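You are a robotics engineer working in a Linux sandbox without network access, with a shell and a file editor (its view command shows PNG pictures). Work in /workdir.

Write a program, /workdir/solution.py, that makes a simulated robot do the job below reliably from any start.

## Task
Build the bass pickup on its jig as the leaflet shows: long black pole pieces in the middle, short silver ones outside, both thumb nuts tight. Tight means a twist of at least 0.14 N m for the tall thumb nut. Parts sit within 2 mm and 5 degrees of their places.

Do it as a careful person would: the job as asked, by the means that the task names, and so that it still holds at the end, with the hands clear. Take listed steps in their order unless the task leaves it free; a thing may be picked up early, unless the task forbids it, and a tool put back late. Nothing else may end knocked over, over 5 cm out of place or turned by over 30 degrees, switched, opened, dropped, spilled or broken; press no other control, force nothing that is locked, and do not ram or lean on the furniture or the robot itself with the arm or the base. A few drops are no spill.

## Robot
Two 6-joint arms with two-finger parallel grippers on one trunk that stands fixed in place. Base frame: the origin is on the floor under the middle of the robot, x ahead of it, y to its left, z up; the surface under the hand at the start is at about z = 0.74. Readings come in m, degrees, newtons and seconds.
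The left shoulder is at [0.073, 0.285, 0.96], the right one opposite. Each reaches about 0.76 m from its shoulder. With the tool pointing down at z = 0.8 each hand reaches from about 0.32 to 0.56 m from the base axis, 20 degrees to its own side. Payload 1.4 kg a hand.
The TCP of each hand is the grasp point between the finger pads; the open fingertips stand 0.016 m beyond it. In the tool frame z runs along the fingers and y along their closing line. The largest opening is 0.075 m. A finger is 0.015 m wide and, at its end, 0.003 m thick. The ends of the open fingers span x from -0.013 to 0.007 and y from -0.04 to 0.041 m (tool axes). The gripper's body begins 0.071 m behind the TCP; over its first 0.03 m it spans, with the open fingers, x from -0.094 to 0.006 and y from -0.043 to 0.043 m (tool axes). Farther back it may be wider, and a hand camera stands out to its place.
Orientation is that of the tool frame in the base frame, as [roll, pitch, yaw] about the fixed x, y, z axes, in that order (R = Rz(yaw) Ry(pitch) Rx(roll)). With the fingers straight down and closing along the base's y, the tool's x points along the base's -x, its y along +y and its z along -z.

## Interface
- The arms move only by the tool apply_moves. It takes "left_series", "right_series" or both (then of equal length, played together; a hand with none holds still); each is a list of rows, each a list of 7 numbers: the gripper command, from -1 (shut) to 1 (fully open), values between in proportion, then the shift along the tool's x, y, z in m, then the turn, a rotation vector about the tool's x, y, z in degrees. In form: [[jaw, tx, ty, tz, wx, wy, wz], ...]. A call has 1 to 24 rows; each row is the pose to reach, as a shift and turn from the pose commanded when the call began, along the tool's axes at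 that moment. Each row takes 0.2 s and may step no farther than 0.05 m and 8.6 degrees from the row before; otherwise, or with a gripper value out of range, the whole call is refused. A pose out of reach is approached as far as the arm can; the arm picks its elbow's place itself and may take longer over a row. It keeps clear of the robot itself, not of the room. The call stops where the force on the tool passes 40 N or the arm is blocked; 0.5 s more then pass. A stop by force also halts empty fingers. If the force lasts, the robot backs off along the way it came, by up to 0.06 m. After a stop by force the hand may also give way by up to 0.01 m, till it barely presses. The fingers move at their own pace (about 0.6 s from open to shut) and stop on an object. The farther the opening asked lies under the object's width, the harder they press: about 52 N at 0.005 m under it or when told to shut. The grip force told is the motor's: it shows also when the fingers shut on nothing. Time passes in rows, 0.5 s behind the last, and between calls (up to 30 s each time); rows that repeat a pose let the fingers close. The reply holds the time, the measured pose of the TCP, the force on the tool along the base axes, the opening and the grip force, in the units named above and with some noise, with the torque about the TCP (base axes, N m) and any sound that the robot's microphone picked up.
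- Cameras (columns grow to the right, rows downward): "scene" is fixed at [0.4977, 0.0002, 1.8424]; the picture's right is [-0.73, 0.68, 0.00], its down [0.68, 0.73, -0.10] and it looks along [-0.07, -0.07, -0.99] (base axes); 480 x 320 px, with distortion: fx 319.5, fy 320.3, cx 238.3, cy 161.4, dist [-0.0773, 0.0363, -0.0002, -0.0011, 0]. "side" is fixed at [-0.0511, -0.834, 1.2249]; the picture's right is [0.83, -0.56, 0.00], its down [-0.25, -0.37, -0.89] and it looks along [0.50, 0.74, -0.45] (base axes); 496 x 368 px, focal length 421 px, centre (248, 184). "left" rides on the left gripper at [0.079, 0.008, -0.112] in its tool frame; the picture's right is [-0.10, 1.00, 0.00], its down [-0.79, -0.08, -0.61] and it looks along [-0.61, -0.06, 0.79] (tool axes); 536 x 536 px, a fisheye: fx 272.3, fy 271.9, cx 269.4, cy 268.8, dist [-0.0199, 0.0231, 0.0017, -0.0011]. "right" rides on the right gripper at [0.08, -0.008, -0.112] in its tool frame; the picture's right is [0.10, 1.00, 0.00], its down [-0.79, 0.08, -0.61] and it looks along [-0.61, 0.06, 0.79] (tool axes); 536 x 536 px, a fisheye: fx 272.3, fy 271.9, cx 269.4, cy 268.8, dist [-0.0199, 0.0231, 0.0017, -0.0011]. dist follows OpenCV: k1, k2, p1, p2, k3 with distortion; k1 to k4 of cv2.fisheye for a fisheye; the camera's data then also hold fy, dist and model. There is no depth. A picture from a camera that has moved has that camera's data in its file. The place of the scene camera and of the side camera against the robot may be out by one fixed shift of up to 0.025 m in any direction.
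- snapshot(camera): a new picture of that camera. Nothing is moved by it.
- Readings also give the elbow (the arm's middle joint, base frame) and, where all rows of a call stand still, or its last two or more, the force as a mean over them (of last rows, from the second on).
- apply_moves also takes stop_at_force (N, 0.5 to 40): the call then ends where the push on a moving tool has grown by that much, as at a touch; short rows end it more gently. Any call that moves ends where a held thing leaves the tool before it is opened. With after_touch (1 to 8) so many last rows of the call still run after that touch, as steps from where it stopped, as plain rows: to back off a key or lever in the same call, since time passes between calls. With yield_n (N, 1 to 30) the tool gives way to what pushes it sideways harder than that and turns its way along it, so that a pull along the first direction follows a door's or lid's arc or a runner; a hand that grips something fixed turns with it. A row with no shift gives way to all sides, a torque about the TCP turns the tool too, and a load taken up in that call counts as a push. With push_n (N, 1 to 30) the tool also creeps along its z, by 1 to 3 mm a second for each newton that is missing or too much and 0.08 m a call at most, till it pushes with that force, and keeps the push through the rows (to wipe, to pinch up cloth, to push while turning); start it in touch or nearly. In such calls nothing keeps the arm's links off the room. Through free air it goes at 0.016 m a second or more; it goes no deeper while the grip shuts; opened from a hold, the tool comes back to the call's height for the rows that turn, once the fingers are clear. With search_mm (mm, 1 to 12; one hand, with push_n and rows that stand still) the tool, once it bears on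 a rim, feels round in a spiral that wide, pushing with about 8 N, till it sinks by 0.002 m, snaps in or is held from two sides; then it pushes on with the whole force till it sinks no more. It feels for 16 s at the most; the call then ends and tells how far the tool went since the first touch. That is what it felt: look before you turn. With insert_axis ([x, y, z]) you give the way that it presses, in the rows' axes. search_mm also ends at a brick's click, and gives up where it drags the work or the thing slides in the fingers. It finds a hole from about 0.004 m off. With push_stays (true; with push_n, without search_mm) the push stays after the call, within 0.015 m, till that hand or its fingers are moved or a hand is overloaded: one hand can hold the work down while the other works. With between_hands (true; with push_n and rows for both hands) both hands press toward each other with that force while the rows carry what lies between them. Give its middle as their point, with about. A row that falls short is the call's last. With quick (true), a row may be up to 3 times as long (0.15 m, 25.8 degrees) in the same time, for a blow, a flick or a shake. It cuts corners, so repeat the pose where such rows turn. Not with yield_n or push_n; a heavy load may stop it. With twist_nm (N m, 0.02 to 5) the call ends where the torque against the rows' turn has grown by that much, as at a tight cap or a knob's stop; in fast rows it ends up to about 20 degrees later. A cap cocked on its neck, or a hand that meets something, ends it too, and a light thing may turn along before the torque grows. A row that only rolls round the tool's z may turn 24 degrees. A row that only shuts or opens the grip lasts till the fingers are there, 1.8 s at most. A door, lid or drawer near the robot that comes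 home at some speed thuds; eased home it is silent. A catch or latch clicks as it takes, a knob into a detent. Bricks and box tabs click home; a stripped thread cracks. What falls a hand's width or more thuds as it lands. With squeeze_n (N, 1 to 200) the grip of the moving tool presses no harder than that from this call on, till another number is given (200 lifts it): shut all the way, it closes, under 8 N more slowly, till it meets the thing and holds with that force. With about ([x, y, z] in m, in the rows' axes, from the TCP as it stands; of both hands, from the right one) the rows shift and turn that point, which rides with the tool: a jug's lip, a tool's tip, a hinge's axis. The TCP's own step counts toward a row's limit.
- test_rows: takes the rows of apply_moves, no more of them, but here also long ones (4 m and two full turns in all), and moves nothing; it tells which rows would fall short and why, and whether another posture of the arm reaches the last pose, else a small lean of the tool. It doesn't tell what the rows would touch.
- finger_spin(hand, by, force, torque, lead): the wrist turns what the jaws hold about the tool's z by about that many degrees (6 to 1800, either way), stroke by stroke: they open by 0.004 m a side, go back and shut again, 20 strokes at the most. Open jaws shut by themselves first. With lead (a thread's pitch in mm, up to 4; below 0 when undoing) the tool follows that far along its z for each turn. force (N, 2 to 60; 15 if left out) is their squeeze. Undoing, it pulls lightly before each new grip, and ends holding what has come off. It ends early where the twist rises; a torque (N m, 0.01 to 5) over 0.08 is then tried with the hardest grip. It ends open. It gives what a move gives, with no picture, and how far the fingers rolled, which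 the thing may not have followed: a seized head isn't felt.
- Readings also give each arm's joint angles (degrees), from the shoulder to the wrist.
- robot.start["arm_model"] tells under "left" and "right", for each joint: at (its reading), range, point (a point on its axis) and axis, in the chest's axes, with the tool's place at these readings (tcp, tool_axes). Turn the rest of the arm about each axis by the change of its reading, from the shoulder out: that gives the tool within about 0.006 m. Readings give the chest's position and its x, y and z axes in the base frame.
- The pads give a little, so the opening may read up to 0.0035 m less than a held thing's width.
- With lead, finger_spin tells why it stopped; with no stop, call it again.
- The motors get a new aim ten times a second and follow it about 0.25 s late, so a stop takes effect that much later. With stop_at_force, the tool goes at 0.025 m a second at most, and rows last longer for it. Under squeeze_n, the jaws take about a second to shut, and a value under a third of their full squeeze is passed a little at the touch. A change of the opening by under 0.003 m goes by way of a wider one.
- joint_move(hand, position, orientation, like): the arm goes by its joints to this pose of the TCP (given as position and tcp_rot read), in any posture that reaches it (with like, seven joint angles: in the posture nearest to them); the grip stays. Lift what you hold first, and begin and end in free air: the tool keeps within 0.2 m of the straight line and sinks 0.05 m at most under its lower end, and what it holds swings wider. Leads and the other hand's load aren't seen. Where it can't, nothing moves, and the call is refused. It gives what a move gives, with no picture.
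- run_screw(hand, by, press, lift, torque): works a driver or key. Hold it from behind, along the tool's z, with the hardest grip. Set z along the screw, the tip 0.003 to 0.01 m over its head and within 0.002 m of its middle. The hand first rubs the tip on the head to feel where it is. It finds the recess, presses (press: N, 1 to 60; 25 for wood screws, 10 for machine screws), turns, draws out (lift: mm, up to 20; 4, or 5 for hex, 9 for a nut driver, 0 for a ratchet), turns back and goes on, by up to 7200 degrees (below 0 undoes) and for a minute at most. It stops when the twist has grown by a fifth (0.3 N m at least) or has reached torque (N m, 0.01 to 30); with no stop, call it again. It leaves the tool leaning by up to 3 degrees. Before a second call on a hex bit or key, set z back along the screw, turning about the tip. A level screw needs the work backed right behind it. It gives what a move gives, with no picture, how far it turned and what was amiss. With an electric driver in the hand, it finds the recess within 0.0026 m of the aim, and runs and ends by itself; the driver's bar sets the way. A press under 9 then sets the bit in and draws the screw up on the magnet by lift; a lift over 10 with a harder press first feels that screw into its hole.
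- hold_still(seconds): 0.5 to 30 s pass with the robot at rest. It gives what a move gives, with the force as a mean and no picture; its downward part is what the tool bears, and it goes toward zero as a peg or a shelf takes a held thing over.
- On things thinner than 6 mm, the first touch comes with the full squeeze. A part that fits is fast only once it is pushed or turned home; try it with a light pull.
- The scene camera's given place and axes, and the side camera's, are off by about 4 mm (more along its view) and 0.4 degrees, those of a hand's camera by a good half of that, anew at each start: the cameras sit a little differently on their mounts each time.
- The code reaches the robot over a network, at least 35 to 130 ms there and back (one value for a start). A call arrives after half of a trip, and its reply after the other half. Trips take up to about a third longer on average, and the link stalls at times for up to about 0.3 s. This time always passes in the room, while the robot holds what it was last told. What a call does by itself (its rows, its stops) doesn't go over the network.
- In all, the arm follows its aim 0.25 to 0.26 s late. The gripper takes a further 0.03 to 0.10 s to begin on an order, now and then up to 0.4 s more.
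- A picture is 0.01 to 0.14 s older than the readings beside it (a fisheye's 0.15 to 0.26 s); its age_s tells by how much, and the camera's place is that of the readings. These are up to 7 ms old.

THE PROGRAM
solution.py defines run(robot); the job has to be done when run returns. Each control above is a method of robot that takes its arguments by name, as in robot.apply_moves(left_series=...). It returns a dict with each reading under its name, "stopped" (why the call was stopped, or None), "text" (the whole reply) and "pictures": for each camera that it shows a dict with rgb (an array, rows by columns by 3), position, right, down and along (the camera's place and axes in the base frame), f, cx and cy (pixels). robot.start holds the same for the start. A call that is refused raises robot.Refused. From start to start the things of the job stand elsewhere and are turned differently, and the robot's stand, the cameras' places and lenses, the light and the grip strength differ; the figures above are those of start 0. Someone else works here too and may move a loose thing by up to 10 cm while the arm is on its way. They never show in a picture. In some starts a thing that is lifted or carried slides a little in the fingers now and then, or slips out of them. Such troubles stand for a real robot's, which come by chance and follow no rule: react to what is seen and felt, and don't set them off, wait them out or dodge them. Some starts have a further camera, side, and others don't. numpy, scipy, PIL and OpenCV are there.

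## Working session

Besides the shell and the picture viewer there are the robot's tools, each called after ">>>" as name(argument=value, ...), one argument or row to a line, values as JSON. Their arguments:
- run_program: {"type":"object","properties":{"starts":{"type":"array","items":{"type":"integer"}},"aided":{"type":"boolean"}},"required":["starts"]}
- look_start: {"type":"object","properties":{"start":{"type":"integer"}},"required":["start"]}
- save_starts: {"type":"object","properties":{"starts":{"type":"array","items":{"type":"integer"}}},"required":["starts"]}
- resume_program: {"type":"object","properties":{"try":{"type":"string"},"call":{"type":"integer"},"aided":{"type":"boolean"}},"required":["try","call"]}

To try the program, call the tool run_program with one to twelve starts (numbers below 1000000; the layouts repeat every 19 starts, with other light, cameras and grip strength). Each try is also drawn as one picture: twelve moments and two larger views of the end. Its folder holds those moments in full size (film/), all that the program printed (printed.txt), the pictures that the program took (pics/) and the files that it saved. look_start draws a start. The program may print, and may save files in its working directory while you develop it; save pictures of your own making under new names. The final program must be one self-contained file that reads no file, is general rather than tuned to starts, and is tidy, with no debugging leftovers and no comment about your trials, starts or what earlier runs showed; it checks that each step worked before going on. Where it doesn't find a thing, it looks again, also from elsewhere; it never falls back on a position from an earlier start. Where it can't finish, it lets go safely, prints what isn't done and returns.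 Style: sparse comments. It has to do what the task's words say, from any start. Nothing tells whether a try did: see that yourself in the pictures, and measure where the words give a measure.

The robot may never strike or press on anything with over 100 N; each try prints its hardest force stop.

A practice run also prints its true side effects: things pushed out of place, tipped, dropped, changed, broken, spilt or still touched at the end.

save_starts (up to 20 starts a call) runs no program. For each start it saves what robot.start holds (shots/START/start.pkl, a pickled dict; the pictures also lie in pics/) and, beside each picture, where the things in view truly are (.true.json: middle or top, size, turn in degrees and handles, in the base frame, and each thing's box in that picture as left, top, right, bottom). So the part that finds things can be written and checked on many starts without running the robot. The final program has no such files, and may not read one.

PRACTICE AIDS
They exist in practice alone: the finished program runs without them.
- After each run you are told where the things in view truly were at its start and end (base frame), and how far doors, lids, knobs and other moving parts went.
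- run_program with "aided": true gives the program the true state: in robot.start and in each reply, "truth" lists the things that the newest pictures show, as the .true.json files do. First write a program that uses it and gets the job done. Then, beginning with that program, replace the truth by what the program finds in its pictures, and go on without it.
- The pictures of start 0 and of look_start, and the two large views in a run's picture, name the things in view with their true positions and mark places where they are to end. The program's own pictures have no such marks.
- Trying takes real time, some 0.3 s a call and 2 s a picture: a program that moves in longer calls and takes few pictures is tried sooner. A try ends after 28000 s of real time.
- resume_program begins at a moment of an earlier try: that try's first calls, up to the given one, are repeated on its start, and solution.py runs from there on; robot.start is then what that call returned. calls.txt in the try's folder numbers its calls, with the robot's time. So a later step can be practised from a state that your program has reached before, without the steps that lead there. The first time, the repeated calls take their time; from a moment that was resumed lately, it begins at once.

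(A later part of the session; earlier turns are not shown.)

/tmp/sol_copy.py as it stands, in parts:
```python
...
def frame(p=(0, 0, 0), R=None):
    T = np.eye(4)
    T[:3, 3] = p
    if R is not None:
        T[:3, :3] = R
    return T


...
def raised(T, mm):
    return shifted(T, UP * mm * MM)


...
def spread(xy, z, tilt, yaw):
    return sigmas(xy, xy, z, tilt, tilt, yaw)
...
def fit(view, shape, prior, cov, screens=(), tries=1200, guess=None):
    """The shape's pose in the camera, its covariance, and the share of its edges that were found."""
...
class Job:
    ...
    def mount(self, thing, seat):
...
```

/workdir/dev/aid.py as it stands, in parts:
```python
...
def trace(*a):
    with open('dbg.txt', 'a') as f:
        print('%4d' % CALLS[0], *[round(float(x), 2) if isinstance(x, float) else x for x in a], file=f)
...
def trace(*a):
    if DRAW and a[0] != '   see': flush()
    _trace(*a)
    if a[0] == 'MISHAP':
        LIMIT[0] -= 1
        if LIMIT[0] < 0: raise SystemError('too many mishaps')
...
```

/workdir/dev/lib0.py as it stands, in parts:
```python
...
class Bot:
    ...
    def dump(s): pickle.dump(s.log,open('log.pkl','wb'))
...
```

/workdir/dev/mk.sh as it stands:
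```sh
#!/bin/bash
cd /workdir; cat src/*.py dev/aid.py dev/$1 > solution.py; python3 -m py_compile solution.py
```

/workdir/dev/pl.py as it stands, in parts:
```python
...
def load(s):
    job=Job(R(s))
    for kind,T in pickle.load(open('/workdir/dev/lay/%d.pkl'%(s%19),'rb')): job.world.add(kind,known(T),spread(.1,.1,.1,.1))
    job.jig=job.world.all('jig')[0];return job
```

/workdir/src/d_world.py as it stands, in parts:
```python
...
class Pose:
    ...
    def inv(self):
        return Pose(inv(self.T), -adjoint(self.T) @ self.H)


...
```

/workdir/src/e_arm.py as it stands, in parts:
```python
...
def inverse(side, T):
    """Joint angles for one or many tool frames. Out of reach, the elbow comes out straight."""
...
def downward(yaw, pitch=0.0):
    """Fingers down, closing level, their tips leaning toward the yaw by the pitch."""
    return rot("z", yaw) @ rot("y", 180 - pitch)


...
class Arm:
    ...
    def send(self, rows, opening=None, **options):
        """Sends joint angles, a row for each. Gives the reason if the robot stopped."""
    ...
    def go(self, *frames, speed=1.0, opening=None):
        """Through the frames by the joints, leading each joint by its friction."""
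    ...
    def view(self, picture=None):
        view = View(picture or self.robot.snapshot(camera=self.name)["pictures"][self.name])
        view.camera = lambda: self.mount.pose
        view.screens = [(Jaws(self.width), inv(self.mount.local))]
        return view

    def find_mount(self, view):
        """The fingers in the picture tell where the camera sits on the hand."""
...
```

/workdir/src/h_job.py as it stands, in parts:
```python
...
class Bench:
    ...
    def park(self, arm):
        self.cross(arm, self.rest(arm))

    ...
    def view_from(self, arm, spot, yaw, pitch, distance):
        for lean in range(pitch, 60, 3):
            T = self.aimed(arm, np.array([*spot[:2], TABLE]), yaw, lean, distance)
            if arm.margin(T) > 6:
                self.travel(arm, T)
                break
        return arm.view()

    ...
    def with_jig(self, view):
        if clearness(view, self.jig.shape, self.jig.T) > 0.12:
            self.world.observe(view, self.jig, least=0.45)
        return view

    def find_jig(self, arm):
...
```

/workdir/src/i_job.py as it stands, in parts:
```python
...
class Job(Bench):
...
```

```bash
cd /workdir/dev; python3 - <<'EOF'
import pickle,numpy as np
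L=pickle.load(open('/workdir/runs/017_start3/log.pkl','rb'))
f=lambda v:' '.join('%5.2f'%x for x in v)
for i,(t,s,q,tau,tm) in enumerate(L):
    if t in('j1','j3'): print('%-3s'%t,f(s[1:4]),'|',f(q))
EOF
grep -n "" ../runs/017_start3/calls.txt | sed -n 60,64p
```

```text
j1   1.13 -1.26 -0.76 |  0.64  0.84 -1.17 -0.86  0.42  0.44
j1   1.38 -1.26 -0.76 |  0.70  0.89 -1.06 -0.77  0.50  0.48
j1   1.63 -1.26 -0.76 |  0.70  0.82 -0.57 -1.25  0.50  0.48
j1   1.88 -1.26 -0.76 |  0.71  0.85 -0.57 -1.24  0.49  0.49
j1   2.13 -1.26 -0.76 |  0.69  1.10 -0.65 -1.17  0.43  0.48
j1   2.38 -1.26 -0.76 |  0.66  1.28 -0.47 -1.27  0.41  0.47
j1   2.63 -1.26 -0.76 |  0.56  1.56 -0.49 -1.27  0.43  0.43
j1   2.88 -1.26 -0.76 |  0.62  2.27 -1.00 -1.00  0.40  0.47
j1   2.63 -1.26 -0.76 |  0.64  2.55 -1.97 -0.27  0.39  0.43
j1   2.38 -1.26 -0.76 |  0.63  2.49 -1.76 -0.66  0.41  0.47
j1   2.13 -1.26 -0.76 |  0.64  2.55 -1.97 -0.34  0.39  0.43
j1   1.88 -1.26 -0.76 |  0.67  2.44 -1.90 -0.58  0.48  0.44
j1   1.63 -1.26 -0.76 |  0.70  2.47 -1.97 -0.46  0.47  0.46
j1   1.38 -1.26 -0.76 |  0.64  2.40 -1.87 -0.58  0.42  0.47
j1   1.13 -1.26 -0.76 |  0.68  2.37 -1.86 -0.55  0.42  0.44
j1   0.88 -1.26 -0.76 |  0.63  2.10 -1.69 -0.59  0.42  0.46
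j1   0.63 -1.26 -0.76 |  0.59  2.16 -2.15 -0.03  0.42  0.44
j1   0.38 -1.26 -0.76 |  0.65  1.49 -1.80 -0.32  0.43  0.46
j1   0.13 -1.26 -0.76 |  0.62  1.51 -1.87 -0.19  0.41  0.45
j1  -0.12 -1.26 -0.76 |  0.60  0.73 -1.39 -0.77  0.38  0.42
j1  -0.37 -1.26 -0.76 |  0.62  0.77 -1.49 -0.58  0.41  0.44
j1  -0.62 -1.26 -0.76 |  0.62  0.78 -1.95 -0.23  0.42  0.44
j1  -0.87 -1.26 -0.76 |  0.66  0.36 -1.79 -0.40  0.47  0.44
j1  -1.12 -1.26 -0.76 |  0.70  0.39 -1.86 -0.34  0.51  0.46
j3   0.66 -4.78  0.78 |  0.61  0.62 -4.78  0.87  0.43  0.48
j3   0.66 -4.78  1.03 |  0.61  0.53 -4.58  0.76  0.43  0.48
j3   0.66 -4.78  1.28 |  0.64  0.67 -5.17  1.64  0.49  0.46
j3   0.66 -4.78  1.53 |  0.65  0.59 -5.04  1.57  0.45  0.46
j3   0.66 -4.78  1.78 |  0.59  0.58 -5.03  1.57  0.39  0.43
j3   0.66 -4.78  2.03 |  0.69  0.57 -4.76  1.75  0.51  0.44
j3   0.66 -4.78  2.28 |  0.61  0.57 -4.75  1.78  0.40  0.46
j3   0.66 -4.78  2.53 |  0.64  0.56 -4.60  1.93  0.47  0.43
j3   0.66 -4.78  2.28 |  0.63  0.59 -4.86  2.53  0.44  0.43
j3   0.66 -4.78  2.03 |  0.59  0.58 -5.80  2.61  0.42  0.44
j3   0.66 -4.78  1.78 |  0.60  0.53 -4.87  1.97  0.40  0.45
j3   0.66 -4.78  1.53 |  0.64  0.61 -5.00  2.04  0.41  0.42
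j3   0.66 -4.78  1.28 |  0.62  0.57 -5.19  1.62  0.40  0.45
j3   0.66 -4.78  1.03 |  0.70  0.71 -5.47  1.83  0.44  0.44
j3   0.66 -4.78  0.78 |  0.72  0.66 -5.36  1.55  0.51  0.44
j3   0.66 -4.78  0.53 |  0.71  0.66 -4.97  0.64  0.41  0.47
j3   0.66 -4.78  0.28 |  0.68  0.68 -5.27  0.83  0.42  0.45
j3   0.66 -4.78  0.03 |  0.67  0.68 -5.36  0.46  0.45  0.44
j3   0.66 -4.78 -0.22 |  0.65  0.74 -5.49  0.53  0.40  0.43
j3   0.66 -4.78 -0.47 |  0.66  0.65 -4.57 -0.45  0.42  0.48
j3   0.66 -4.78 -0.72 |  0.65  0.72 -5.17 -0.38  0.41  0.46
j3   0.66 -4.78 -0.97 |  0.74  0.75 -5.78 -0.36  0.50  0.49
j3   0.66 -4.78 -1.22 |  0.70  0.71 -5.70 -0.48  0.46  0.47
j3   0.66 -4.78 -1.47 |  0.73  0.76 -5.77 -0.46  0.46  0.48
60:60 81.0 s apply_moves
61:61 82.2 s apply_moves
62:62 83.4 s apply_moves
63:63 84.6 s apply_moves
64:64 85.8 s apply_moves
```

```bash
cd /workdir/dev; cat o9.py o10.py | cut -c1-230 | head -64
```

```text
from lib0 import *
def qest(r,h):
    q=np.array(r[h+'_joint angles'])[[0,1,3,4,5,6]];M=pose(r,h)
    def f(q):
        T=fk(h,q);return np.r_[(T[:3,3]-M[:3,3])*1e3/.1,Rot.from_matrix(T[:3,:3]@M[:3,:3].T).as_rotvec(degrees=True)/.04]
    f0=f(q);J=np.array([(f(q+.01*e)-f0)/.01 for e in np.eye(6)]).T
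    return q-np.linalg.solve(J.T@J+np.eye(6)/.04**2,J.T@f0)
if __name__=='__main__':
  for s in(4,10,6):
    L=pickle.load(open(f'../runs/009_start{s}/log.pkl','rb'));j=None;out={}
    for i,e in enumerate(L):
        if e[0]=='mark':j=e[1];q0=qest(L[i-1][3],'right');c0=ik('right',L[i-1][2]);out[j]=[];prev=q0;continue
        if j is None or (i+1<len(L) and L[i+1][0]=='mark'):continue
        q=qest(e[3],'right');c=ik('right',e[2])
        out[j].append((c[j]-c0[j],q[j]-c0[j]) if s==4 else ((c[j]-prev[j],q[j]-prev[j]) if s==6 else (q[j]-prev[j],)));prev=q
    print(s)
    for j in out:
        for k in range(len(out[j][0])):print(j,' '.join('%5.2f'%x[k] for x in out[j]))
from cal import *
import lib0
def tool_in_cam(pic,r,h): return inv(View(pic).T)@lib0.pose(r,h)
groups=[]
for s in range(19):
    d=pickle.load(open(f'../shots/{s}/start.pkl','rb'))
    for h in SIDE: groups.append((f'{s}{h[0]}',[(d['pictures'][h],d[h+'_gripper_width'])],tool_in_cam(d['pictures'][h],d,h)))
for run in('005_start0','008_start10'):
    S=[x for x in snaps(run) if x[1]=='jaw'];h=S[0][0]
    groups.append((run,[(p,r[h+'_gripper_width']) for _,_,p,r,_ in S if r[h+'_gripper_width']>.005],tool_in_cam(S[0][2],S[0][3],h)))
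print(untwist(inv(groups[0][2])),untwist(inv(groups[1][2])),untwist(inv(groups[2][2])))
G=[]
COV=np.diag(np.r_[[2*MM]*3,[.3*DEG]*3]**2)
def covtool(P):
    A=np.eye(6);c=inv(P)[:3,3];A[:3,3:]=np.cross(np.eye(3),c)
    return A@COV@A.T
for name,L,P in groups:
    vs=[(View(p),w) for p,w in L]
    pose,_,q,o=fit(vs[0][0],[(Jaws(vs[0][1]),I4)],P,covtool(P));vs[0][0].slopes={}
    G.append([name,vs,P,pose])
d=DIM['jaw'];free=['zt','ty','ky','kz','cy','xk','xc','bx','by','ex','ey','xf']
for wd in(3,2,2,1.5,1,1,.7,.5,.5):
    H=np.eye(len(free))*3;g=np.zeros(len(free));keep=[];ws=[];rs=[]
    for name,vs,P,pose in G:
        A=np.linalg.inv(covtool(P))*3;b=-A@untwist(inv(P)@pose);B=np.zeros((6,len(free)))
        for v,w in vs:
            sh=Jaws(w);o=Outline(v,[(sh,I4)],pose);uv,n,J=o.project(pose)
            D=np.array([np.einsum('ni,nij,nj->n',n,J[:,:,:3],(Jaws(w,{**d,k:d[k]+.01}).p-sh.p)/.01) for k in free]).T
            J=np.einsum('ni,nia->na',n,J);where,st=o.peaks(uv,n,max(2,2*wd));ww=st*np.exp(-.5*(where/wd)**2);k=ww.argmax(1);r=np.arange(len(k));ww=ww[r,k];t=where[r,k]
            A+=(J.T*ww)@J;B+=(J.T*ww)@D;b+=(J.T*ww)@t;H+=(D.T*ww)@D;g+=(D.T*ww)@t;ws.append(ww);rs.append(t)
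        A=np.linalg.inv(A);H-=B.T@A@B;g-=B.T@A@b;keep.append((A,B,b))
    x=np.linalg.solve(H,g)
    for k,dx in zip(free,x):d[k]+=dx
    for e,(A,B,b) in zip(G,keep):e[3]=e[3]@twist(A@(b-B@x))
    w=np.concatenate(ws);r=np.concatenate(rs);print(w.mean().round(2),np.sqrt((w*r*r).sum()/w.sum()).round(2),{k:round(float(d[k]),2) for k in free})
E=np.array([untwist(inv(P)@pose)/np.r_[[MM]*3,[DEG]*3] for _,_,P,pose in G]);print(E.mean(0),E.std(0));print(E[[0,-2,21,-1]])
ims=[]
for e in(G[-1],):
    for v,w in e[1][1::2]:
        pose,_,q,o=fit(v,[(Jaws(w),I4)],e[3],covtool(e[2])*.01,search=False);v.rgb=255*(v.rgb/255)**.6;ims.append(overlay(v,[(o,pose)],3))
save('../v/a.png',grid(ims,3))
```

```bash
cd /workdir/dev; cat > x5.py <<'EOF'
@guarded
def run(robot):
    job = Job(robot); QUIET[0] = True
    arm = job.arms[0]; log = []
    arm.find_mount(arm.view(robot.start['pictures'][arm.name])); job.park(job.arms[1]); job.find_jig(arm)
    job.with_jig(job.view_from(arm, job.jig.centre, -20, 10, 0.22)); job.with_jig(job.view_from(arm, job.jig.centre, -20, 10, 0.17)); q0 = arm.q.copy(); job.with_jig(arm.view())
    def rec(tag):
        v = arm.view(); seen = inv(v.camera().T) @ job.jig.T
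        m = fit(v, job.jig.shape, seen, spread(2, 2, .5, .5), v.screens)
        T = inv(arm.base) @ job.jig.T @ inv(m.pose) @ inv(arm.mount.local)
        log.append((tag, arm.sent - q0, arm.q - q0, inverse(arm.side, T), m.quality))
    for j, step, n in ((3, .25, 3), (2, .25, 3), (5, 0.002, 3), (5, .25, 3), (3, .25, 10)):
        b = arm.q.copy(); arm.send([b] * 3); rec('relax')
        for s in [step] * 4 + [-step] * 4:
            c = b + np.eye(6)[j] * s; arm.send(np.linspace(b, c, n - 1)[1:].tolist() + [c, c]); b = c; rec('j%d' % j)
    pickle.dump(log, open('log.pkl', 'wb'))
EOF
./mk.sh x5.py
```

```text
(no output)
```

>>> run_program(
  starts=[6],
  aided=true,
)

```text
start 6: the program ran to its end; ended at 89 s after 98 calls; force stops 0; side effects: none; picture: runs/018_start6/film.png
truly, at the start (base frame, m): pickup base plate middle [0.337, 0.252, 0.749], turned -39.0 degrees; ferrite bar middle [0.351, 0.084, 0.743], turned 75.0 degrees; maple spacer middle [0.451, 0.329, 0.757], turned 6.0 degrees; pickup coil middle [0.516, 0.427, 0.746], turned 151.0 degrees; maple spacer middle [0.457, 0.264, 0.757], turned 6.0 degrees; pickup coil middle [0.643, 0.476, 0.746], turned 22.0 degrees; short pole piece middle [0.309, -0.024, 0.757], turned -89.0 degrees; long pole piece middle [0.309, -0.054, 0.759], turned -89.0 degrees; long pole piece middle [0.311, -0.114, 0.759], turned -89.0 degrees; short pole piece middle [0.31, -0.084, 0.757], turned -89.0 degrees; short pole piece middle [0.343, -0.053, 0.757], turned -89.0 degrees; long pole piece middle [0.343, -0.023, 0.759], turned -89.0 degrees; long pole piece middle [0.344, -0.083, 0.759], turned -89.0 degrees; short pole piece middle [0.345, -0.113, 0.757], turned -89.0 degrees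; pickup shell middle [0.537, -0.174, 0.751], turned -122.0 degrees; tall thumb nut middle [0.291, -0.205, 0.754], turned -128.0 degrees
truly, at the end (base frame, m): pickup base plate middle [0.337, 0.252, 0.749], turned -39.0 degrees; ferrite bar middle [0.351, 0.084, 0.743], turned 75.0 degrees; maple spacer middle [0.451, 0.329, 0.757], turned 6.0 degrees; pickup coil middle [0.516, 0.427, 0.746], turned 151.0 degrees; maple spacer middle [0.457, 0.264, 0.757], turned 6.0 degrees; pickup coil middle [0.643, 0.476, 0.746], turned 22.0 degrees; short pole piece middle [0.309, -0.024, 0.757], turned -89.0 degrees; long pole piece middle [0.309, -0.054, 0.759], turned -89.0 degrees; long pole piece middle [0.311, -0.114, 0.759], turned -89.0 degrees; short pole piece middle [0.31, -0.084, 0.757], turned -89.0 degrees; short pole piece middle [0.343, -0.053, 0.757], turned -89.0 degrees; long pole piece middle [0.343, -0.023, 0.759], turned -89.0 degrees; long pole piece middle [0.344, -0.083, 0.759], turned -89.0 degrees; short pole piece middle [0.345, -0.113, 0.757], turned -89.0 degrees; pickup shell middle [0.537, -0.174, 0.751], turned -122.0 degrees; tall thumb nut middle [0.291, -0.205, 0.754], turned -128.0 degrees
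```

```bash
cd /workdir/dev; python3 - <<'EOF'
import pickle,numpy as np
L=pickle.load(open('/workdir/runs/018_start6/log.pkl','rb'))
f=lambda v:' '.join('%5.2f'%x for x in v)
for i,(t,s,q,v,k) in enumerate(L):
    print('%-3s'%t[:3],f(s[1:4]),'|',f(q[:5]),'|',f((v-L[0][3]+L[0][2])[:5]))
EOF
```

```text
rel  0.00  0.00  0.00 |  0.08 -0.03 -0.00 -0.02  0.01 |  0.08 -0.03 -0.00 -0.02  0.01
j3   0.00  0.00  0.25 |  0.08 -0.01 -0.01 -0.06  0.01 |  0.06 -0.03  0.01 -0.03 -0.02
j3   0.00  0.00  0.50 |  0.06 -0.01 -0.01  0.20 -0.00 |  0.07 -0.03  0.02  0.15  0.00
j3   0.00  0.00  0.75 |  0.08 -0.01 -0.00  0.31 -0.01 |  0.07 -0.02 -0.01  0.28  0.01
j3   0.00  0.00  1.00 |  0.08 -0.04  0.02  0.30 -0.01 |  0.07 -0.01 -0.03  0.32  0.01
j3   0.00  0.00  0.75 |  0.12 -0.01  0.01  0.27 -0.02 |  0.05 -0.04  0.03  0.26 -0.02
j3   0.00  0.00  0.50 |  0.05 -0.01  0.01  0.41 -0.01 |  0.05 -0.02 -0.01  0.44 -0.02
j3   0.00  0.00  0.25 |  0.06  0.03 -0.05  0.43 -0.02 |  0.05 -0.02 -0.02  0.43 -0.01
j3   0.00  0.00  0.00 |  0.09  0.03 -0.09  0.22 -0.01 |  0.05 -0.03 -0.01  0.21 -0.01
rel  0.03 -0.09  0.22 |  0.11  0.03 -0.09  0.22 -0.01 |  0.05 -0.04 -0.01  0.20 -0.01
j2   0.03  0.16  0.22 |  0.14  0.00 -0.05  0.11  0.01 |  0.05 -0.03 -0.03  0.18 -0.00
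j2   0.03  0.41  0.22 |  0.08  0.00 -0.00  0.10 -0.00 |  0.05 -0.02 -0.03  0.19  0.01
j2   0.03  0.66  0.22 |  0.09  0.02  0.41  0.18 -0.03 |  0.05 -0.01  0.42  0.21 -0.00
j2   0.03  0.91  0.22 |  0.08  0.03  0.41  0.18 -0.03 |  0.04 -0.00  0.42  0.22 -0.02
j2   0.03  0.66  0.22 |  0.09  0.03  0.42  0.18 -0.04 |  0.04  0.00  0.41  0.23 -0.01
j2   0.03  0.41  0.22 |  0.10  0.03  0.41  0.22 -0.04 |  0.06 -0.02  0.45  0.22  0.01
j2   0.03  0.16  0.22 |  0.09  0.01 -0.06  0.50 -0.02 |  0.04 -0.02 -0.04  0.50 -0.01
j2   0.03 -0.09  0.22 |  0.11  0.03 -0.08  0.12 -0.01 |  0.06 -0.02 -0.03  0.11  0.03
rel  0.03 -0.08  0.12 |  0.19  0.01 -0.10  0.13 -0.00 |  0.05 -0.04  0.00  0.08  0.02
j5   0.03 -0.08  0.12 |  0.19  0.01 -0.10  0.13 -0.00 |  0.06 -0.02 -0.04  0.12  0.02
j5   0.03 -0.08  0.12 |  0.19  0.00 -0.10  0.14 -0.00 |  0.06 -0.02 -0.04  0.12  0.02
j5   0.03 -0.08  0.12 |  0.19  0.00 -0.10  0.14 -0.00 |  0.06 -0.03 -0.02  0.10  0.02
j5   0.03 -0.08  0.12 |  0.19  0.00 -0.10  0.14 -0.00 |  0.06 -0.04 -0.01  0.09  0.02
j5   0.03 -0.08  0.12 |  0.19  0.00 -0.10  0.14 -0.00 |  0.06 -0.02 -0.06  0.14  0.01
j5   0.03 -0.08  0.12 |  0.19 -0.00 -0.09  0.10  0.00 |  0.06 -0.04 -0.02  0.09  0.01
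j5   0.03 -0.08  0.12 |  0.19 -0.00 -0.09  0.10  0.00 |  0.06 -0.03 -0.04  0.11  0.01
j5   0.03 -0.08  0.12 |  0.19 -0.00 -0.09  0.10  0.00 |  0.06 -0.02 -0.05  0.12  0.01
rel -0.00 -0.09  0.10 |  0.20 -0.00 -0.10  0.10  0.00 |  0.07 -0.01 -0.07  0.14  0.02
j5  -0.00 -0.09  0.10 |  0.18 -0.00 -0.09  0.14 -0.00 |  0.07 -0.02 -0.06  0.14  0.02
j5  -0.00 -0.09  0.10 |  0.20 -0.01 -0.10  0.14 -0.03 |  0.07 -0.01 -0.09  0.17  0.02
j5  -0.00 -0.09  0.10 |  0.24 -0.00 -0.08  0.14  0.01 |  0.06 -0.00 -0.12  0.19 -0.02
j5  -0.00 -0.09  0.10 |  0.20 -0.01 -0.08  0.15 -0.00 |  0.06  0.01 -0.14  0.21 -0.03
j5  -0.00 -0.09  0.10 |  0.18 -0.00 -0.08  0.14  0.00 |  0.05  0.01 -0.13  0.21 -0.04
j5  -0.00 -0.09  0.10 |  0.17 -0.00 -0.09  0.14  0.01 |  0.06 -0.00 -0.12  0.19 -0.03
j5  -0.00 -0.09  0.10 |  0.18 -0.01 -0.08  0.14 -0.01 |  0.08 -0.01 -0.10  0.17  0.01
j5  -0.00 -0.09  0.10 |  0.18 -0.01 -0.08  0.14 -0.01 |  0.08  0.00 -0.13  0.20  0.01
rel -0.01 -0.08  0.14 |  0.17 -0.00 -0.09  0.13 -0.01 |  0.07 -0.01 -0.11  0.18  0.01
j3  -0.01 -0.08  0.39 |  0.16 -0.01 -0.09  0.14 -0.01 |  0.08  0.00 -0.12  0.19  0.02
j3  -0.01 -0.08  0.64 |  0.14 -0.01 -0.08  0.50 -0.03 |  0.06 -0.02 -0.08  0.51 -0.03
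j3  -0.01 -0.08  0.89 |  0.17 -0.01 -0.05  0.72  0.00 |  0.07 -0.01 -0.08  0.73 -0.01
j3  -0.01 -0.08  1.14 |  0.13 -0.01 -0.05  0.72  0.01 |  0.07 -0.01 -0.07  0.72 -0.01
j3  -0.01 -0.08  0.89 |  0.18 -0.01 -0.05  0.75 -0.00 |  0.07 -0.01 -0.10  0.75 -0.01
j3  -0.01 -0.08  0.64 |  0.18 -0.02 -0.06  0.72  0.00 |  0.05 -0.01 -0.11  0.74 -0.04
j3  -0.01 -0.08  0.39 |  0.19  0.00 -0.28  0.50 -0.02 |  0.07 -0.00 -0.29  0.53  0.00
j3  -0.01 -0.08  0.14 |  0.18  0.02 -0.28  0.52 -0.03 |  0.06 -0.01 -0.24  0.50 -0.02
```

```bash
cd /workdir/dev; cat > x5.py <<'EOF'
@guarded
def run(robot):
    job = Job(robot); QUIET[0] = True
    arm = job.arms[0]; log = []
    job.park(job.arms[1])
    for r, pitch in ((0.36, 0), (0.44, 0), (0.44, 30), (0.5, 10), (0.5, 25), (0.5, 45), (0.56, 35)):
        T = frame((0.06 + r * np.cos(.4), 0.3 - r * np.sin(.4), 0.83), downward(-23, pitch)); arm.go(raised(T, 40), T)
        for j, step, n in ((5, 1.0, 1), (3, .25, 1), (1, 1.7, 1), (1, 1.7, 4)):
            b = arm.q.copy(); arm.send([b] * 2); Q = [arm.q.copy()]
            for s in [step, -step] * 3:
                c = b + np.eye(6)[j] * s; arm.send(np.linspace(arm.sent, c, n + 1)[1:].tolist() + [c]); Q.append(arm.q.copy())
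            trace(r, pitch, 'J3 %.0f' % b[2], j, n, np.sqrt((np.diff(Q, axis=0) ** 2).mean(0)), (np.array(Q) - b)[1:, 2], (np.array(Q) - b)[1:, 3])
EOF
./mk.sh x5.py
```

```text
(no output)
```

>>> run_program(
  starts=[3,6],
  aided=true,
)

```text
start 3: the program ran to its end; ended at 241 s after 204 calls; force stops 0; side effects: none; picture: runs/019_start3/film.png
truly, at the start (base frame, m): pickup base plate middle [0.433, 0.447, 0.749], turned 55.0 degrees; ferrite bar middle [0.566, 0.537, 0.743], turned -127.0 degrees; maple spacer middle [0.537, 0.405, 0.757], turned -2.0 degrees; pickup coil middle [0.416, 0.12, 0.746], turned -8.0 degrees; maple spacer middle [0.535, 0.34, 0.757], turned -2.0 degrees; pickup coil middle [0.662, 0.195, 0.746], turned 62.0 degrees; short pole piece middle [0.425, -0.005, 0.757], turned -70.0 degrees; long pole piece middle [0.435, -0.033, 0.759], turned -70.0 degrees; long pole piece middle [0.456, -0.089, 0.759], turned -70.0 degrees; short pole piece middle [0.446, -0.061, 0.757], turned -70.0 degrees; short pole piece middle [0.467, -0.021, 0.757], turned -70.0 degrees; long pole piece middle [0.457, 0.007, 0.759], turned -70.0 degrees; long pole piece middle [0.477, -0.049, 0.759], turned -70.0 degrees; short pole piece middle [0.488, -0.078, 0.757], turned -70.0 degrees; pickup shell middle [0.641, 0.03, 0.751], turned 93.0 degrees; tall thumb nut middle [0.509, -0.225, 0.754], turned -174.0 degrees
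truly, at the end (base frame, m): pickup base plate middle [0.433, 0.447, 0.749], turned 55.0 degrees; ferrite bar middle [0.566, 0.537, 0.743], turned -127.0 degrees; maple spacer middle [0.537, 0.405, 0.757], turned -2.0 degrees; pickup coil middle [0.416, 0.12, 0.746], turned -8.0 degrees; maple spacer middle [0.535, 0.34, 0.757], turned -2.0 degrees; pickup coil middle [0.662, 0.195, 0.746], turned 62.0 degrees; long pole piece middle [0.435, -0.033, 0.759], turned -70.0 degrees; long pole piece middle [0.456, -0.089, 0.759], turned -70.0 degrees; short pole piece middle [0.446, -0.061, 0.757], turned -70.0 degrees; long pole piece middle [0.477, -0.049, 0.759], turned -70.0 degrees; short pole piece middle [0.488, -0.078, 0.757], turned -70.0 degrees; pickup shell middle [0.641, 0.03, 0.751], turned 93.0 degrees; tall thumb nut middle [0.509, -0.225, 0.754], turned -174.0 degrees; tall thumb nut middle [0.613, -0.168, 0.754], turned 105.0 degrees; pole piece rack middle [0.456, -0.041, 0.746], turned -70.0 degrees; leaflet middle [0.832, 0.235, 0.873], turned -92.0 degrees

start 6: the program ran to its end; ended at 241 s after 204 calls; force stops 0; side effects: none; picture: runs/019_start6/film.png
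truly, at the start (base frame, m): pickup base plate middle [0.337, 0.252, 0.749], turned -39.0 degrees; ferrite bar middle [0.351, 0.084, 0.743], turned 75.0 degrees; maple spacer middle [0.451, 0.329, 0.757], turned 6.0 degrees; pickup coil middle [0.516, 0.427, 0.746], turned 151.0 degrees; maple spacer middle [0.457, 0.264, 0.757], turned 6.0 degrees; pickup coil middle [0.643, 0.476, 0.746], turned 22.0 degrees; short pole piece middle [0.309, -0.024, 0.757], turned -89.0 degrees; long pole piece middle [0.309, -0.054, 0.759], turned -89.0 degrees; long pole piece middle [0.311, -0.114, 0.759], turned -89.0 degrees; short pole piece middle [0.31, -0.084, 0.757], turned -89.0 degrees; short pole piece middle [0.343, -0.053, 0.757], turned -89.0 degrees; long pole piece middle [0.343, -0.023, 0.759], turned -89.0 degrees; long pole piece middle [0.344, -0.083, 0.759], turned -89.0 degrees; short pole piece middle [0.345, -0.113, 0.757], turned -89.0 degrees; pickup shell middle [0.537, -0.174, 0.751], turned -122.0 degrees; tall thumb nut middle [0.291, -0.205, 0.754], turned -128.0 degrees
truly, at the end (base frame, m): pickup base plate middle [0.337, 0.252, 0.749], turned -39.0 degrees; ferrite bar middle [0.351, 0.084, 0.743], turned 75.0 degrees; maple spacer middle [0.451, 0.329, 0.757], turned 6.0 degrees; pickup coil middle [0.516, 0.427, 0.746], turned 151.0 degrees; maple spacer middle [0.457, 0.264, 0.757], turned 6.0 degrees; pickup coil middle [0.643, 0.476, 0.746], turned 22.0 degrees; short pole piece middle [0.309, -0.024, 0.757], turned -89.0 degrees; long pole piece middle [0.309, -0.054, 0.759], turned -89.0 degrees; long pole piece middle [0.311, -0.114, 0.759], turned -89.0 degrees; short pole piece middle [0.31, -0.084, 0.757], turned -89.0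 degrees; short pole piece middle [0.343, -0.053, 0.757], turned -89.0 degrees; long pole piece middle [0.343, -0.023, 0.759], turned -89.0 degrees; long pole piece middle [0.344, -0.083, 0.759], turned -89.0 degrees; short pole piece middle [0.345, -0.113, 0.757], turned -89.0 degrees; pickup shell middle [0.537, -0.174, 0.751], turned -122.0 degrees; tall thumb nut middle [0.291, -0.205, 0.754], turned -128.0 degrees
```

```bash
cd /workdir/runs; cut -c6- 019_start3/dbg.txt; cut -c6-58 019_start6/dbg.txt
```

```text
0.36 0 J3 93 5 1 [0.02 0.02 0.03 0.05 0.02 1.18] [0.   0.07 0.06 0.05 0.05 0.08] [-0.08 -0.18 -0.14 -0.13 -0.1  -0.14]
0.36 0 J3 93 3 1 [0.04 0.03 0.01 0.02 0.01 0.02] [-0.   -0.   -0.01  0.   -0.01  0.01] [0.   0.03 0.01 0.03 0.04 0.02]
0.36 0 J3 93 1 1 [0.1  1.17 0.09 0.08 0.05 0.02] [0.1  0.01 0.11 0.08 0.17 0.08] [-0.08 -0.02 -0.14 -0.12 -0.09  0.02]
0.36 0 J3 93 1 4 [0.07 1.77 0.12 0.04 0.01 0.06] [0.09 0.   0.21 0.08 0.13 0.04] [-0.03 -0.   -0.01 -0.01 -0.02 -0.01]
0.44 0 J3 58 5 1 [0.05 0.02 0.02 0.05 0.01 1.2 ] [ 0.03  0.02  0.01  0.03  0.04 -0.  ] [-0.08 -0.12 -0.08 -0.16 -0.09 -0.14]
0.44 0 J3 58 3 1 [0.06 0.05 0.25 0.16 0.07 0.02] [0.41 0.27 0.72 0.72 0.75 0.7 ] [-0.06 -0.31 -0.25 -0.46 -0.32 -0.48]
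0.44 0 J3 59 1 1 [0.09 0.86 0.15 0.29 0.06 0.01] [ 0.13 -0.11  0.03 -0.05  0.05  0.23] [ 0.03  0.36 -0.08  0.27  0.04 -0.1 ]
0.44 0 J3 59 1 4 [0.07 1.51 0.27 0.17 0.04 0.03] [ 0.28  0.6   0.58  0.43  0.1  -0.29] [ 0.02 -0.2  -0.2  -0.23  0.04  0.13]
0.44 30 J3 108 5 1 [0.09 0.04 0.06 0.08 0.05 1.31] [ 0.02  0.01  0.02 -0.01  0.02  0.15] [-0.05 -0.1  -0.07 -0.18 -0.16 -0.29]
0.44 30 J3 108 3 1 [0.05 0.03 0.02 0.02 0.01 0.02] [0.06 0.04 0.05 0.02 0.05 0.03] [-0.09 -0.09 -0.09 -0.06 -0.09 -0.1 ]
0.44 30 J3 108 1 1 [0.09 1.73 0.08 0.13 0.05 0.02] [ 0.05 -0.04  0.04  0.01  0.12  0.04] [ 0.    0.05 -0.07 -0.01 -0.27 -0.16]
0.44 30 J3 108 1 4 [0.05 1.72 0.11 0.18 0.07 0.01] [ 0.09 -0.05  0.06 -0.04  0.08  0.  ] [-0.13  0.07 -0.13  0.07 -0.14 -0.02]
0.5 10 J3 47 5 1 [0.07 0.03 0.08 0.13 0.03 1.23] [0.26 0.19 0.19 0.28 0.36 0.48] [-0.16 -0.12 -0.14 -0.14 -0.13 -0.43]
0.5 10 J3 48 3 1 [0.04 0.07 0.37 0.26 0.01 0.02] [ 0.28 -0.4   0.09  0.13  0.4   0.45] [-0.19  0.02 -0.31 -0.36  0.08 -0.12]
0.5 10 J3 48 1 1 [0.06 1.28 0.54 0.29 0.01 0.03] [ 0.25  0.33  0.47  0.21 -1.04 -0.97] [-0.26 -0.1  -0.26 -0.11  0.52  0.42]
0.5 10 J3 47 1 4 [0.06 1.09 0.39 0.39 0.04 0.01] [0.1  0.62 0.99 0.64 0.91 0.36] [-0.19  0.03 -0.49 -0.14 -0.67 -0.24]
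0.5 25 J3 81 5 1 [0.04 0.01 0.1  0.16 0.03 1.17] [0.03 0.26 0.26 0.27 0.28 0.27] [-0.09 -0.35 -0.29 -0.08 -0.05 -0.26]
0.5 25 J3 81 3 1 [0.04 0.02 0.1  0.04 0.04 0.02] [0.06 0.04 0.06 0.26 0.27 0.14] [-0.03 -0.03 -0.05 -0.11 -0.13 -0.05]
0.5 25 J3 81 1 1 [0.05 1.28 0.17 0.18 0.04 0.03] [ 0.21  0.12  0.34  0.21  0.02 -0.07] [-0.18 -0.05 -0.37 -0.18 -0.27 -0.34]
0.5 25 J3 81 1 4 [0.06 1.61 0.08 0.13 0.03 0.02] [0.28 0.29 0.4  0.41 0.51 0.47] [-0.45 -0.23 -0.35 -0.36 -0.43 -0.38]
0.5 45 J3 109 5 1 [0.05 0.02 0.03 0.13 0.07 1.28] [-0.02  0.02 -0.02 -0.01 -0.02  0.01] [-0.01 -0.11 -0.11 -0.19  0.1   0.  ]
0.5 45 J3 109 3 1 [0.04 0.01 0.04 0.06 0.02 0.02] [0.08 0.08 0.11 0.1  0.1  0.11] [-0.14 -0.13 -0.2  -0.21 -0.2  -0.21]
0.5 45 J3 109 1 1 [0.06 1.34 0.07 0.31 0.04 0.01] [0.1  0.05 0.12 0.03 0.07 0.07] [-0.2  -0.06 -0.28  0.32  0.01  0.14]
0.5 45 J3 109 1 4 [0.04 1.73 0.08 0.16 0.06 0.03] [0.07 0.03 0.15 0.21 0.31 0.25] [-0.23 -0.13 -0.35 -0.32 -0.46 -0.32]
0.56 35 J3 74 5 1 [0.04 0.03 0.09 0.1  0.06 1.25] [0.01 0.19 0.29 0.27 0.26 0.29] [-0.17 -0.39 -0.44 -0.38 -0.38 -0.38]
0.56 35 J3 74 3 1 [0.04 0.03 0.13 0.07 0.05 0.03] [0.33 0.28 0.37 0.39 0.4  0.41] [-0.15 -0.3  -0.3  -0.29 -0.3  -0.29]
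0.56 35 J3 75 1 1 [0.06 0.75 0.26 0.41 0.04 0.05] [0.35 0.24 0.79 0.72 0.79 0.69] [-0.23 -0.14 -0.88 -0.27 -0.51 -0.61]
0.56 35 J3 75 1 4 [0.05 1.36 0.16 0.26 0.03 0.04] [0.69 0.38 0.5  0.39 0.29 0.17] [-0.59 -0.12 -0.28 -0.28 -0.08  0.08]
cpu 3.53 real 244.27
0.36 0 J3 92 5 1 [0.06 0.03 0.02 0.04 0.02 1.32] [-0.
0.36 0 J3 92 3 1 [0.03 0.03 0.03 0.2  0.01 0.03] [ 0.
0.36 0 J3 92 1 1 [0.07 1.4  0.12 0.1  0.04 0.02] [ 0.
0.36 0 J3 92 1 4 [0.07 1.78 0.02 0.06 0.09 0.02] [ 0.
0.44 0 J3 60 5 1 [0.02 0.03 0.02 0.05 0.01 1.27] [ 0.
0.44 0 J3 60 3 1 [0.03 0.01 0.02 0.25 0.01 0.03] [-0.
0.44 0 J3 60 1 1 [0.07 0.76 0.46 0.28 0.05 0.02] [-0.
0.44 0 J3 61 1 4 [0.05 1.13 0.37 0.32 0.04 0.02] [ 0.
0.44 30 J3 108 5 1 [0.06 0.03 0.06 0.08 0.06 1.25] [ 
0.44 30 J3 108 3 1 [0.02 0.05 0.08 0.09 0.01 0.01] [ 
0.44 30 J3 108 1 1 [0.1  1.43 0.06 0.12 0.08 0.02] [ 
0.44 30 J3 108 1 4 [0.05 1.75 0.03 0.13 0.05 0.02] [0
0.5 10 J3 47 5 1 [0.07 0.02 0.05 0.04 0.03 1.32] [-0.
0.5 10 J3 47 3 1 [0.05 0.03 0.42 0.36 0.04 0.02] [ 0.
0.5 10 J3 47 1 1 [0.09 1.02 0.62 0.27 0.04 0.04] [-0.
0.5 10 J3 49 1 4 [0.04 1.13 0.73 0.44 0.07 0.02] [ 1.
0.5 25 J3 80 5 1 [0.04 0.02 0.02 0.02 0.05 1.31] [-0.
0.5 25 J3 80 3 1 [0.01 0.01 0.01 0.02 0.01 0.04] [-0.
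0.5 25 J3 80 1 1 [0.07 1.2  0.11 0.13 0.03 0.03] [0.0
0.5 25 J3 81 1 4 [0.05 1.37 0.17 0.23 0.08 0.03] [ 0.
0.5 45 J3 109 5 1 [0.07 0.02 0.02 0.01 0.04 1.1 ] [-0
0.5 45 J3 109 3 1 [0.04 0.01 0.04 0.05 0.   0.01] [ 0
0.5 45 J3 109 1 1 [0.06 1.31 0.16 0.17 0.03 0.07] [0.
0.5 45 J3 110 1 4 [0.06 1.66 0.11 0.15 0.02 0.05] [0.
0.56 35 J3 75 5 1 [0.07 0.01 0.03 0.04 0.06 1.45] [0.
0.56 35 J3 75 3 1 [0.09 0.02 0.02 0.23 0.09 0.03] [ 0
0.56 35 J3 75 1 1 [0.09 0.69 0.21 0.17 0.09 0.02] [ 0
0.56 35 J3 75 1 4 [0.09 1.16 0.1  0.19 0.09 0.03] [0.
cpu 3.83 real 246.68
```

```bash
cd /workdir; ls; ls src dev runs; wc -l src/*.py dev/aid.py; cat dev/mk.sh
```

```text
__pycache__
dev
kin_check.py
mont.py
pics
runs
shots
solution.py
src
src_old
start0
tab.py
v
dev:
aid.py
base.py
brief.sh
cal.py
d1.py
e1.py
e2.py
e3.py
e4.py
e5.py
e6.py
e7.py
fake.py
jigposes.pkl
jigposes2.pkl
lay
lay.py
layouts.pkl
lib0.py
mk.sh
o1.py
o10.py
o11.py
o12.py
o13.py
o2.py
o3.py
o4.py
o5.py
o6.py
o7.py
o8.py
o9.py
ov.py
p1.py
p2.py
p3.py
p4.py
p5.py
p6.py
p7.py
p8.py
p9.py
pl.py
rep.py
s1.py
s10.py
s2.py
s3.py
s4.py
s5.py
s6.py
s7.py
s8.py
s9.py
sall.sh
shapes_p.py
vis.py
x1.py
x2.py
x3.py
x4.py
x5.py

runs:
002_start1
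003_start0
004_start0
005_start0
006_start0
007_start10
007_start4
007_start6
008_start10
009_start10
009_start4
009_start6
010_start10
010_start4
010_start6
011_start4
011_start6
012_start10
012_start4
012_start6
013_start0
013_start1
013_start10
013_start15
013_start16
013_start17
013_start2
013_start3
013_start5
013_start7
013_start8
013_start9
014_start13
014_start15
014_start20
014_start25
014_start39
014_start41
014_start6
014_start7
014_start9
015_start0
015_start13
015_start17
015_start2
015_start3
015_start6
016_start0
016_start3
016_start6
017_start3
018_start6
019_start3
019_start6

src:
a_geom.py
b_shape.py
c_view.py
d_world.py
e_arm.py
f_plan.py
g_find.py
h_job.py
i_job.py
  110 src/a_geom.py
  205 src/b_shape.py
  251 src/c_view.py
  178 src/d_world.py
  249 src/e_arm.py
  187 src/f_plan.py
  191 src/g_find.py
  163 src/h_job.py
  345 src/i_job.py
   88 dev/aid.py
 1967 total
#!/bin/bash
cd /workdir; cat src/*.py dev/aid.py dev/$1 > solution.py; python3 -m py_compile solution.py
```

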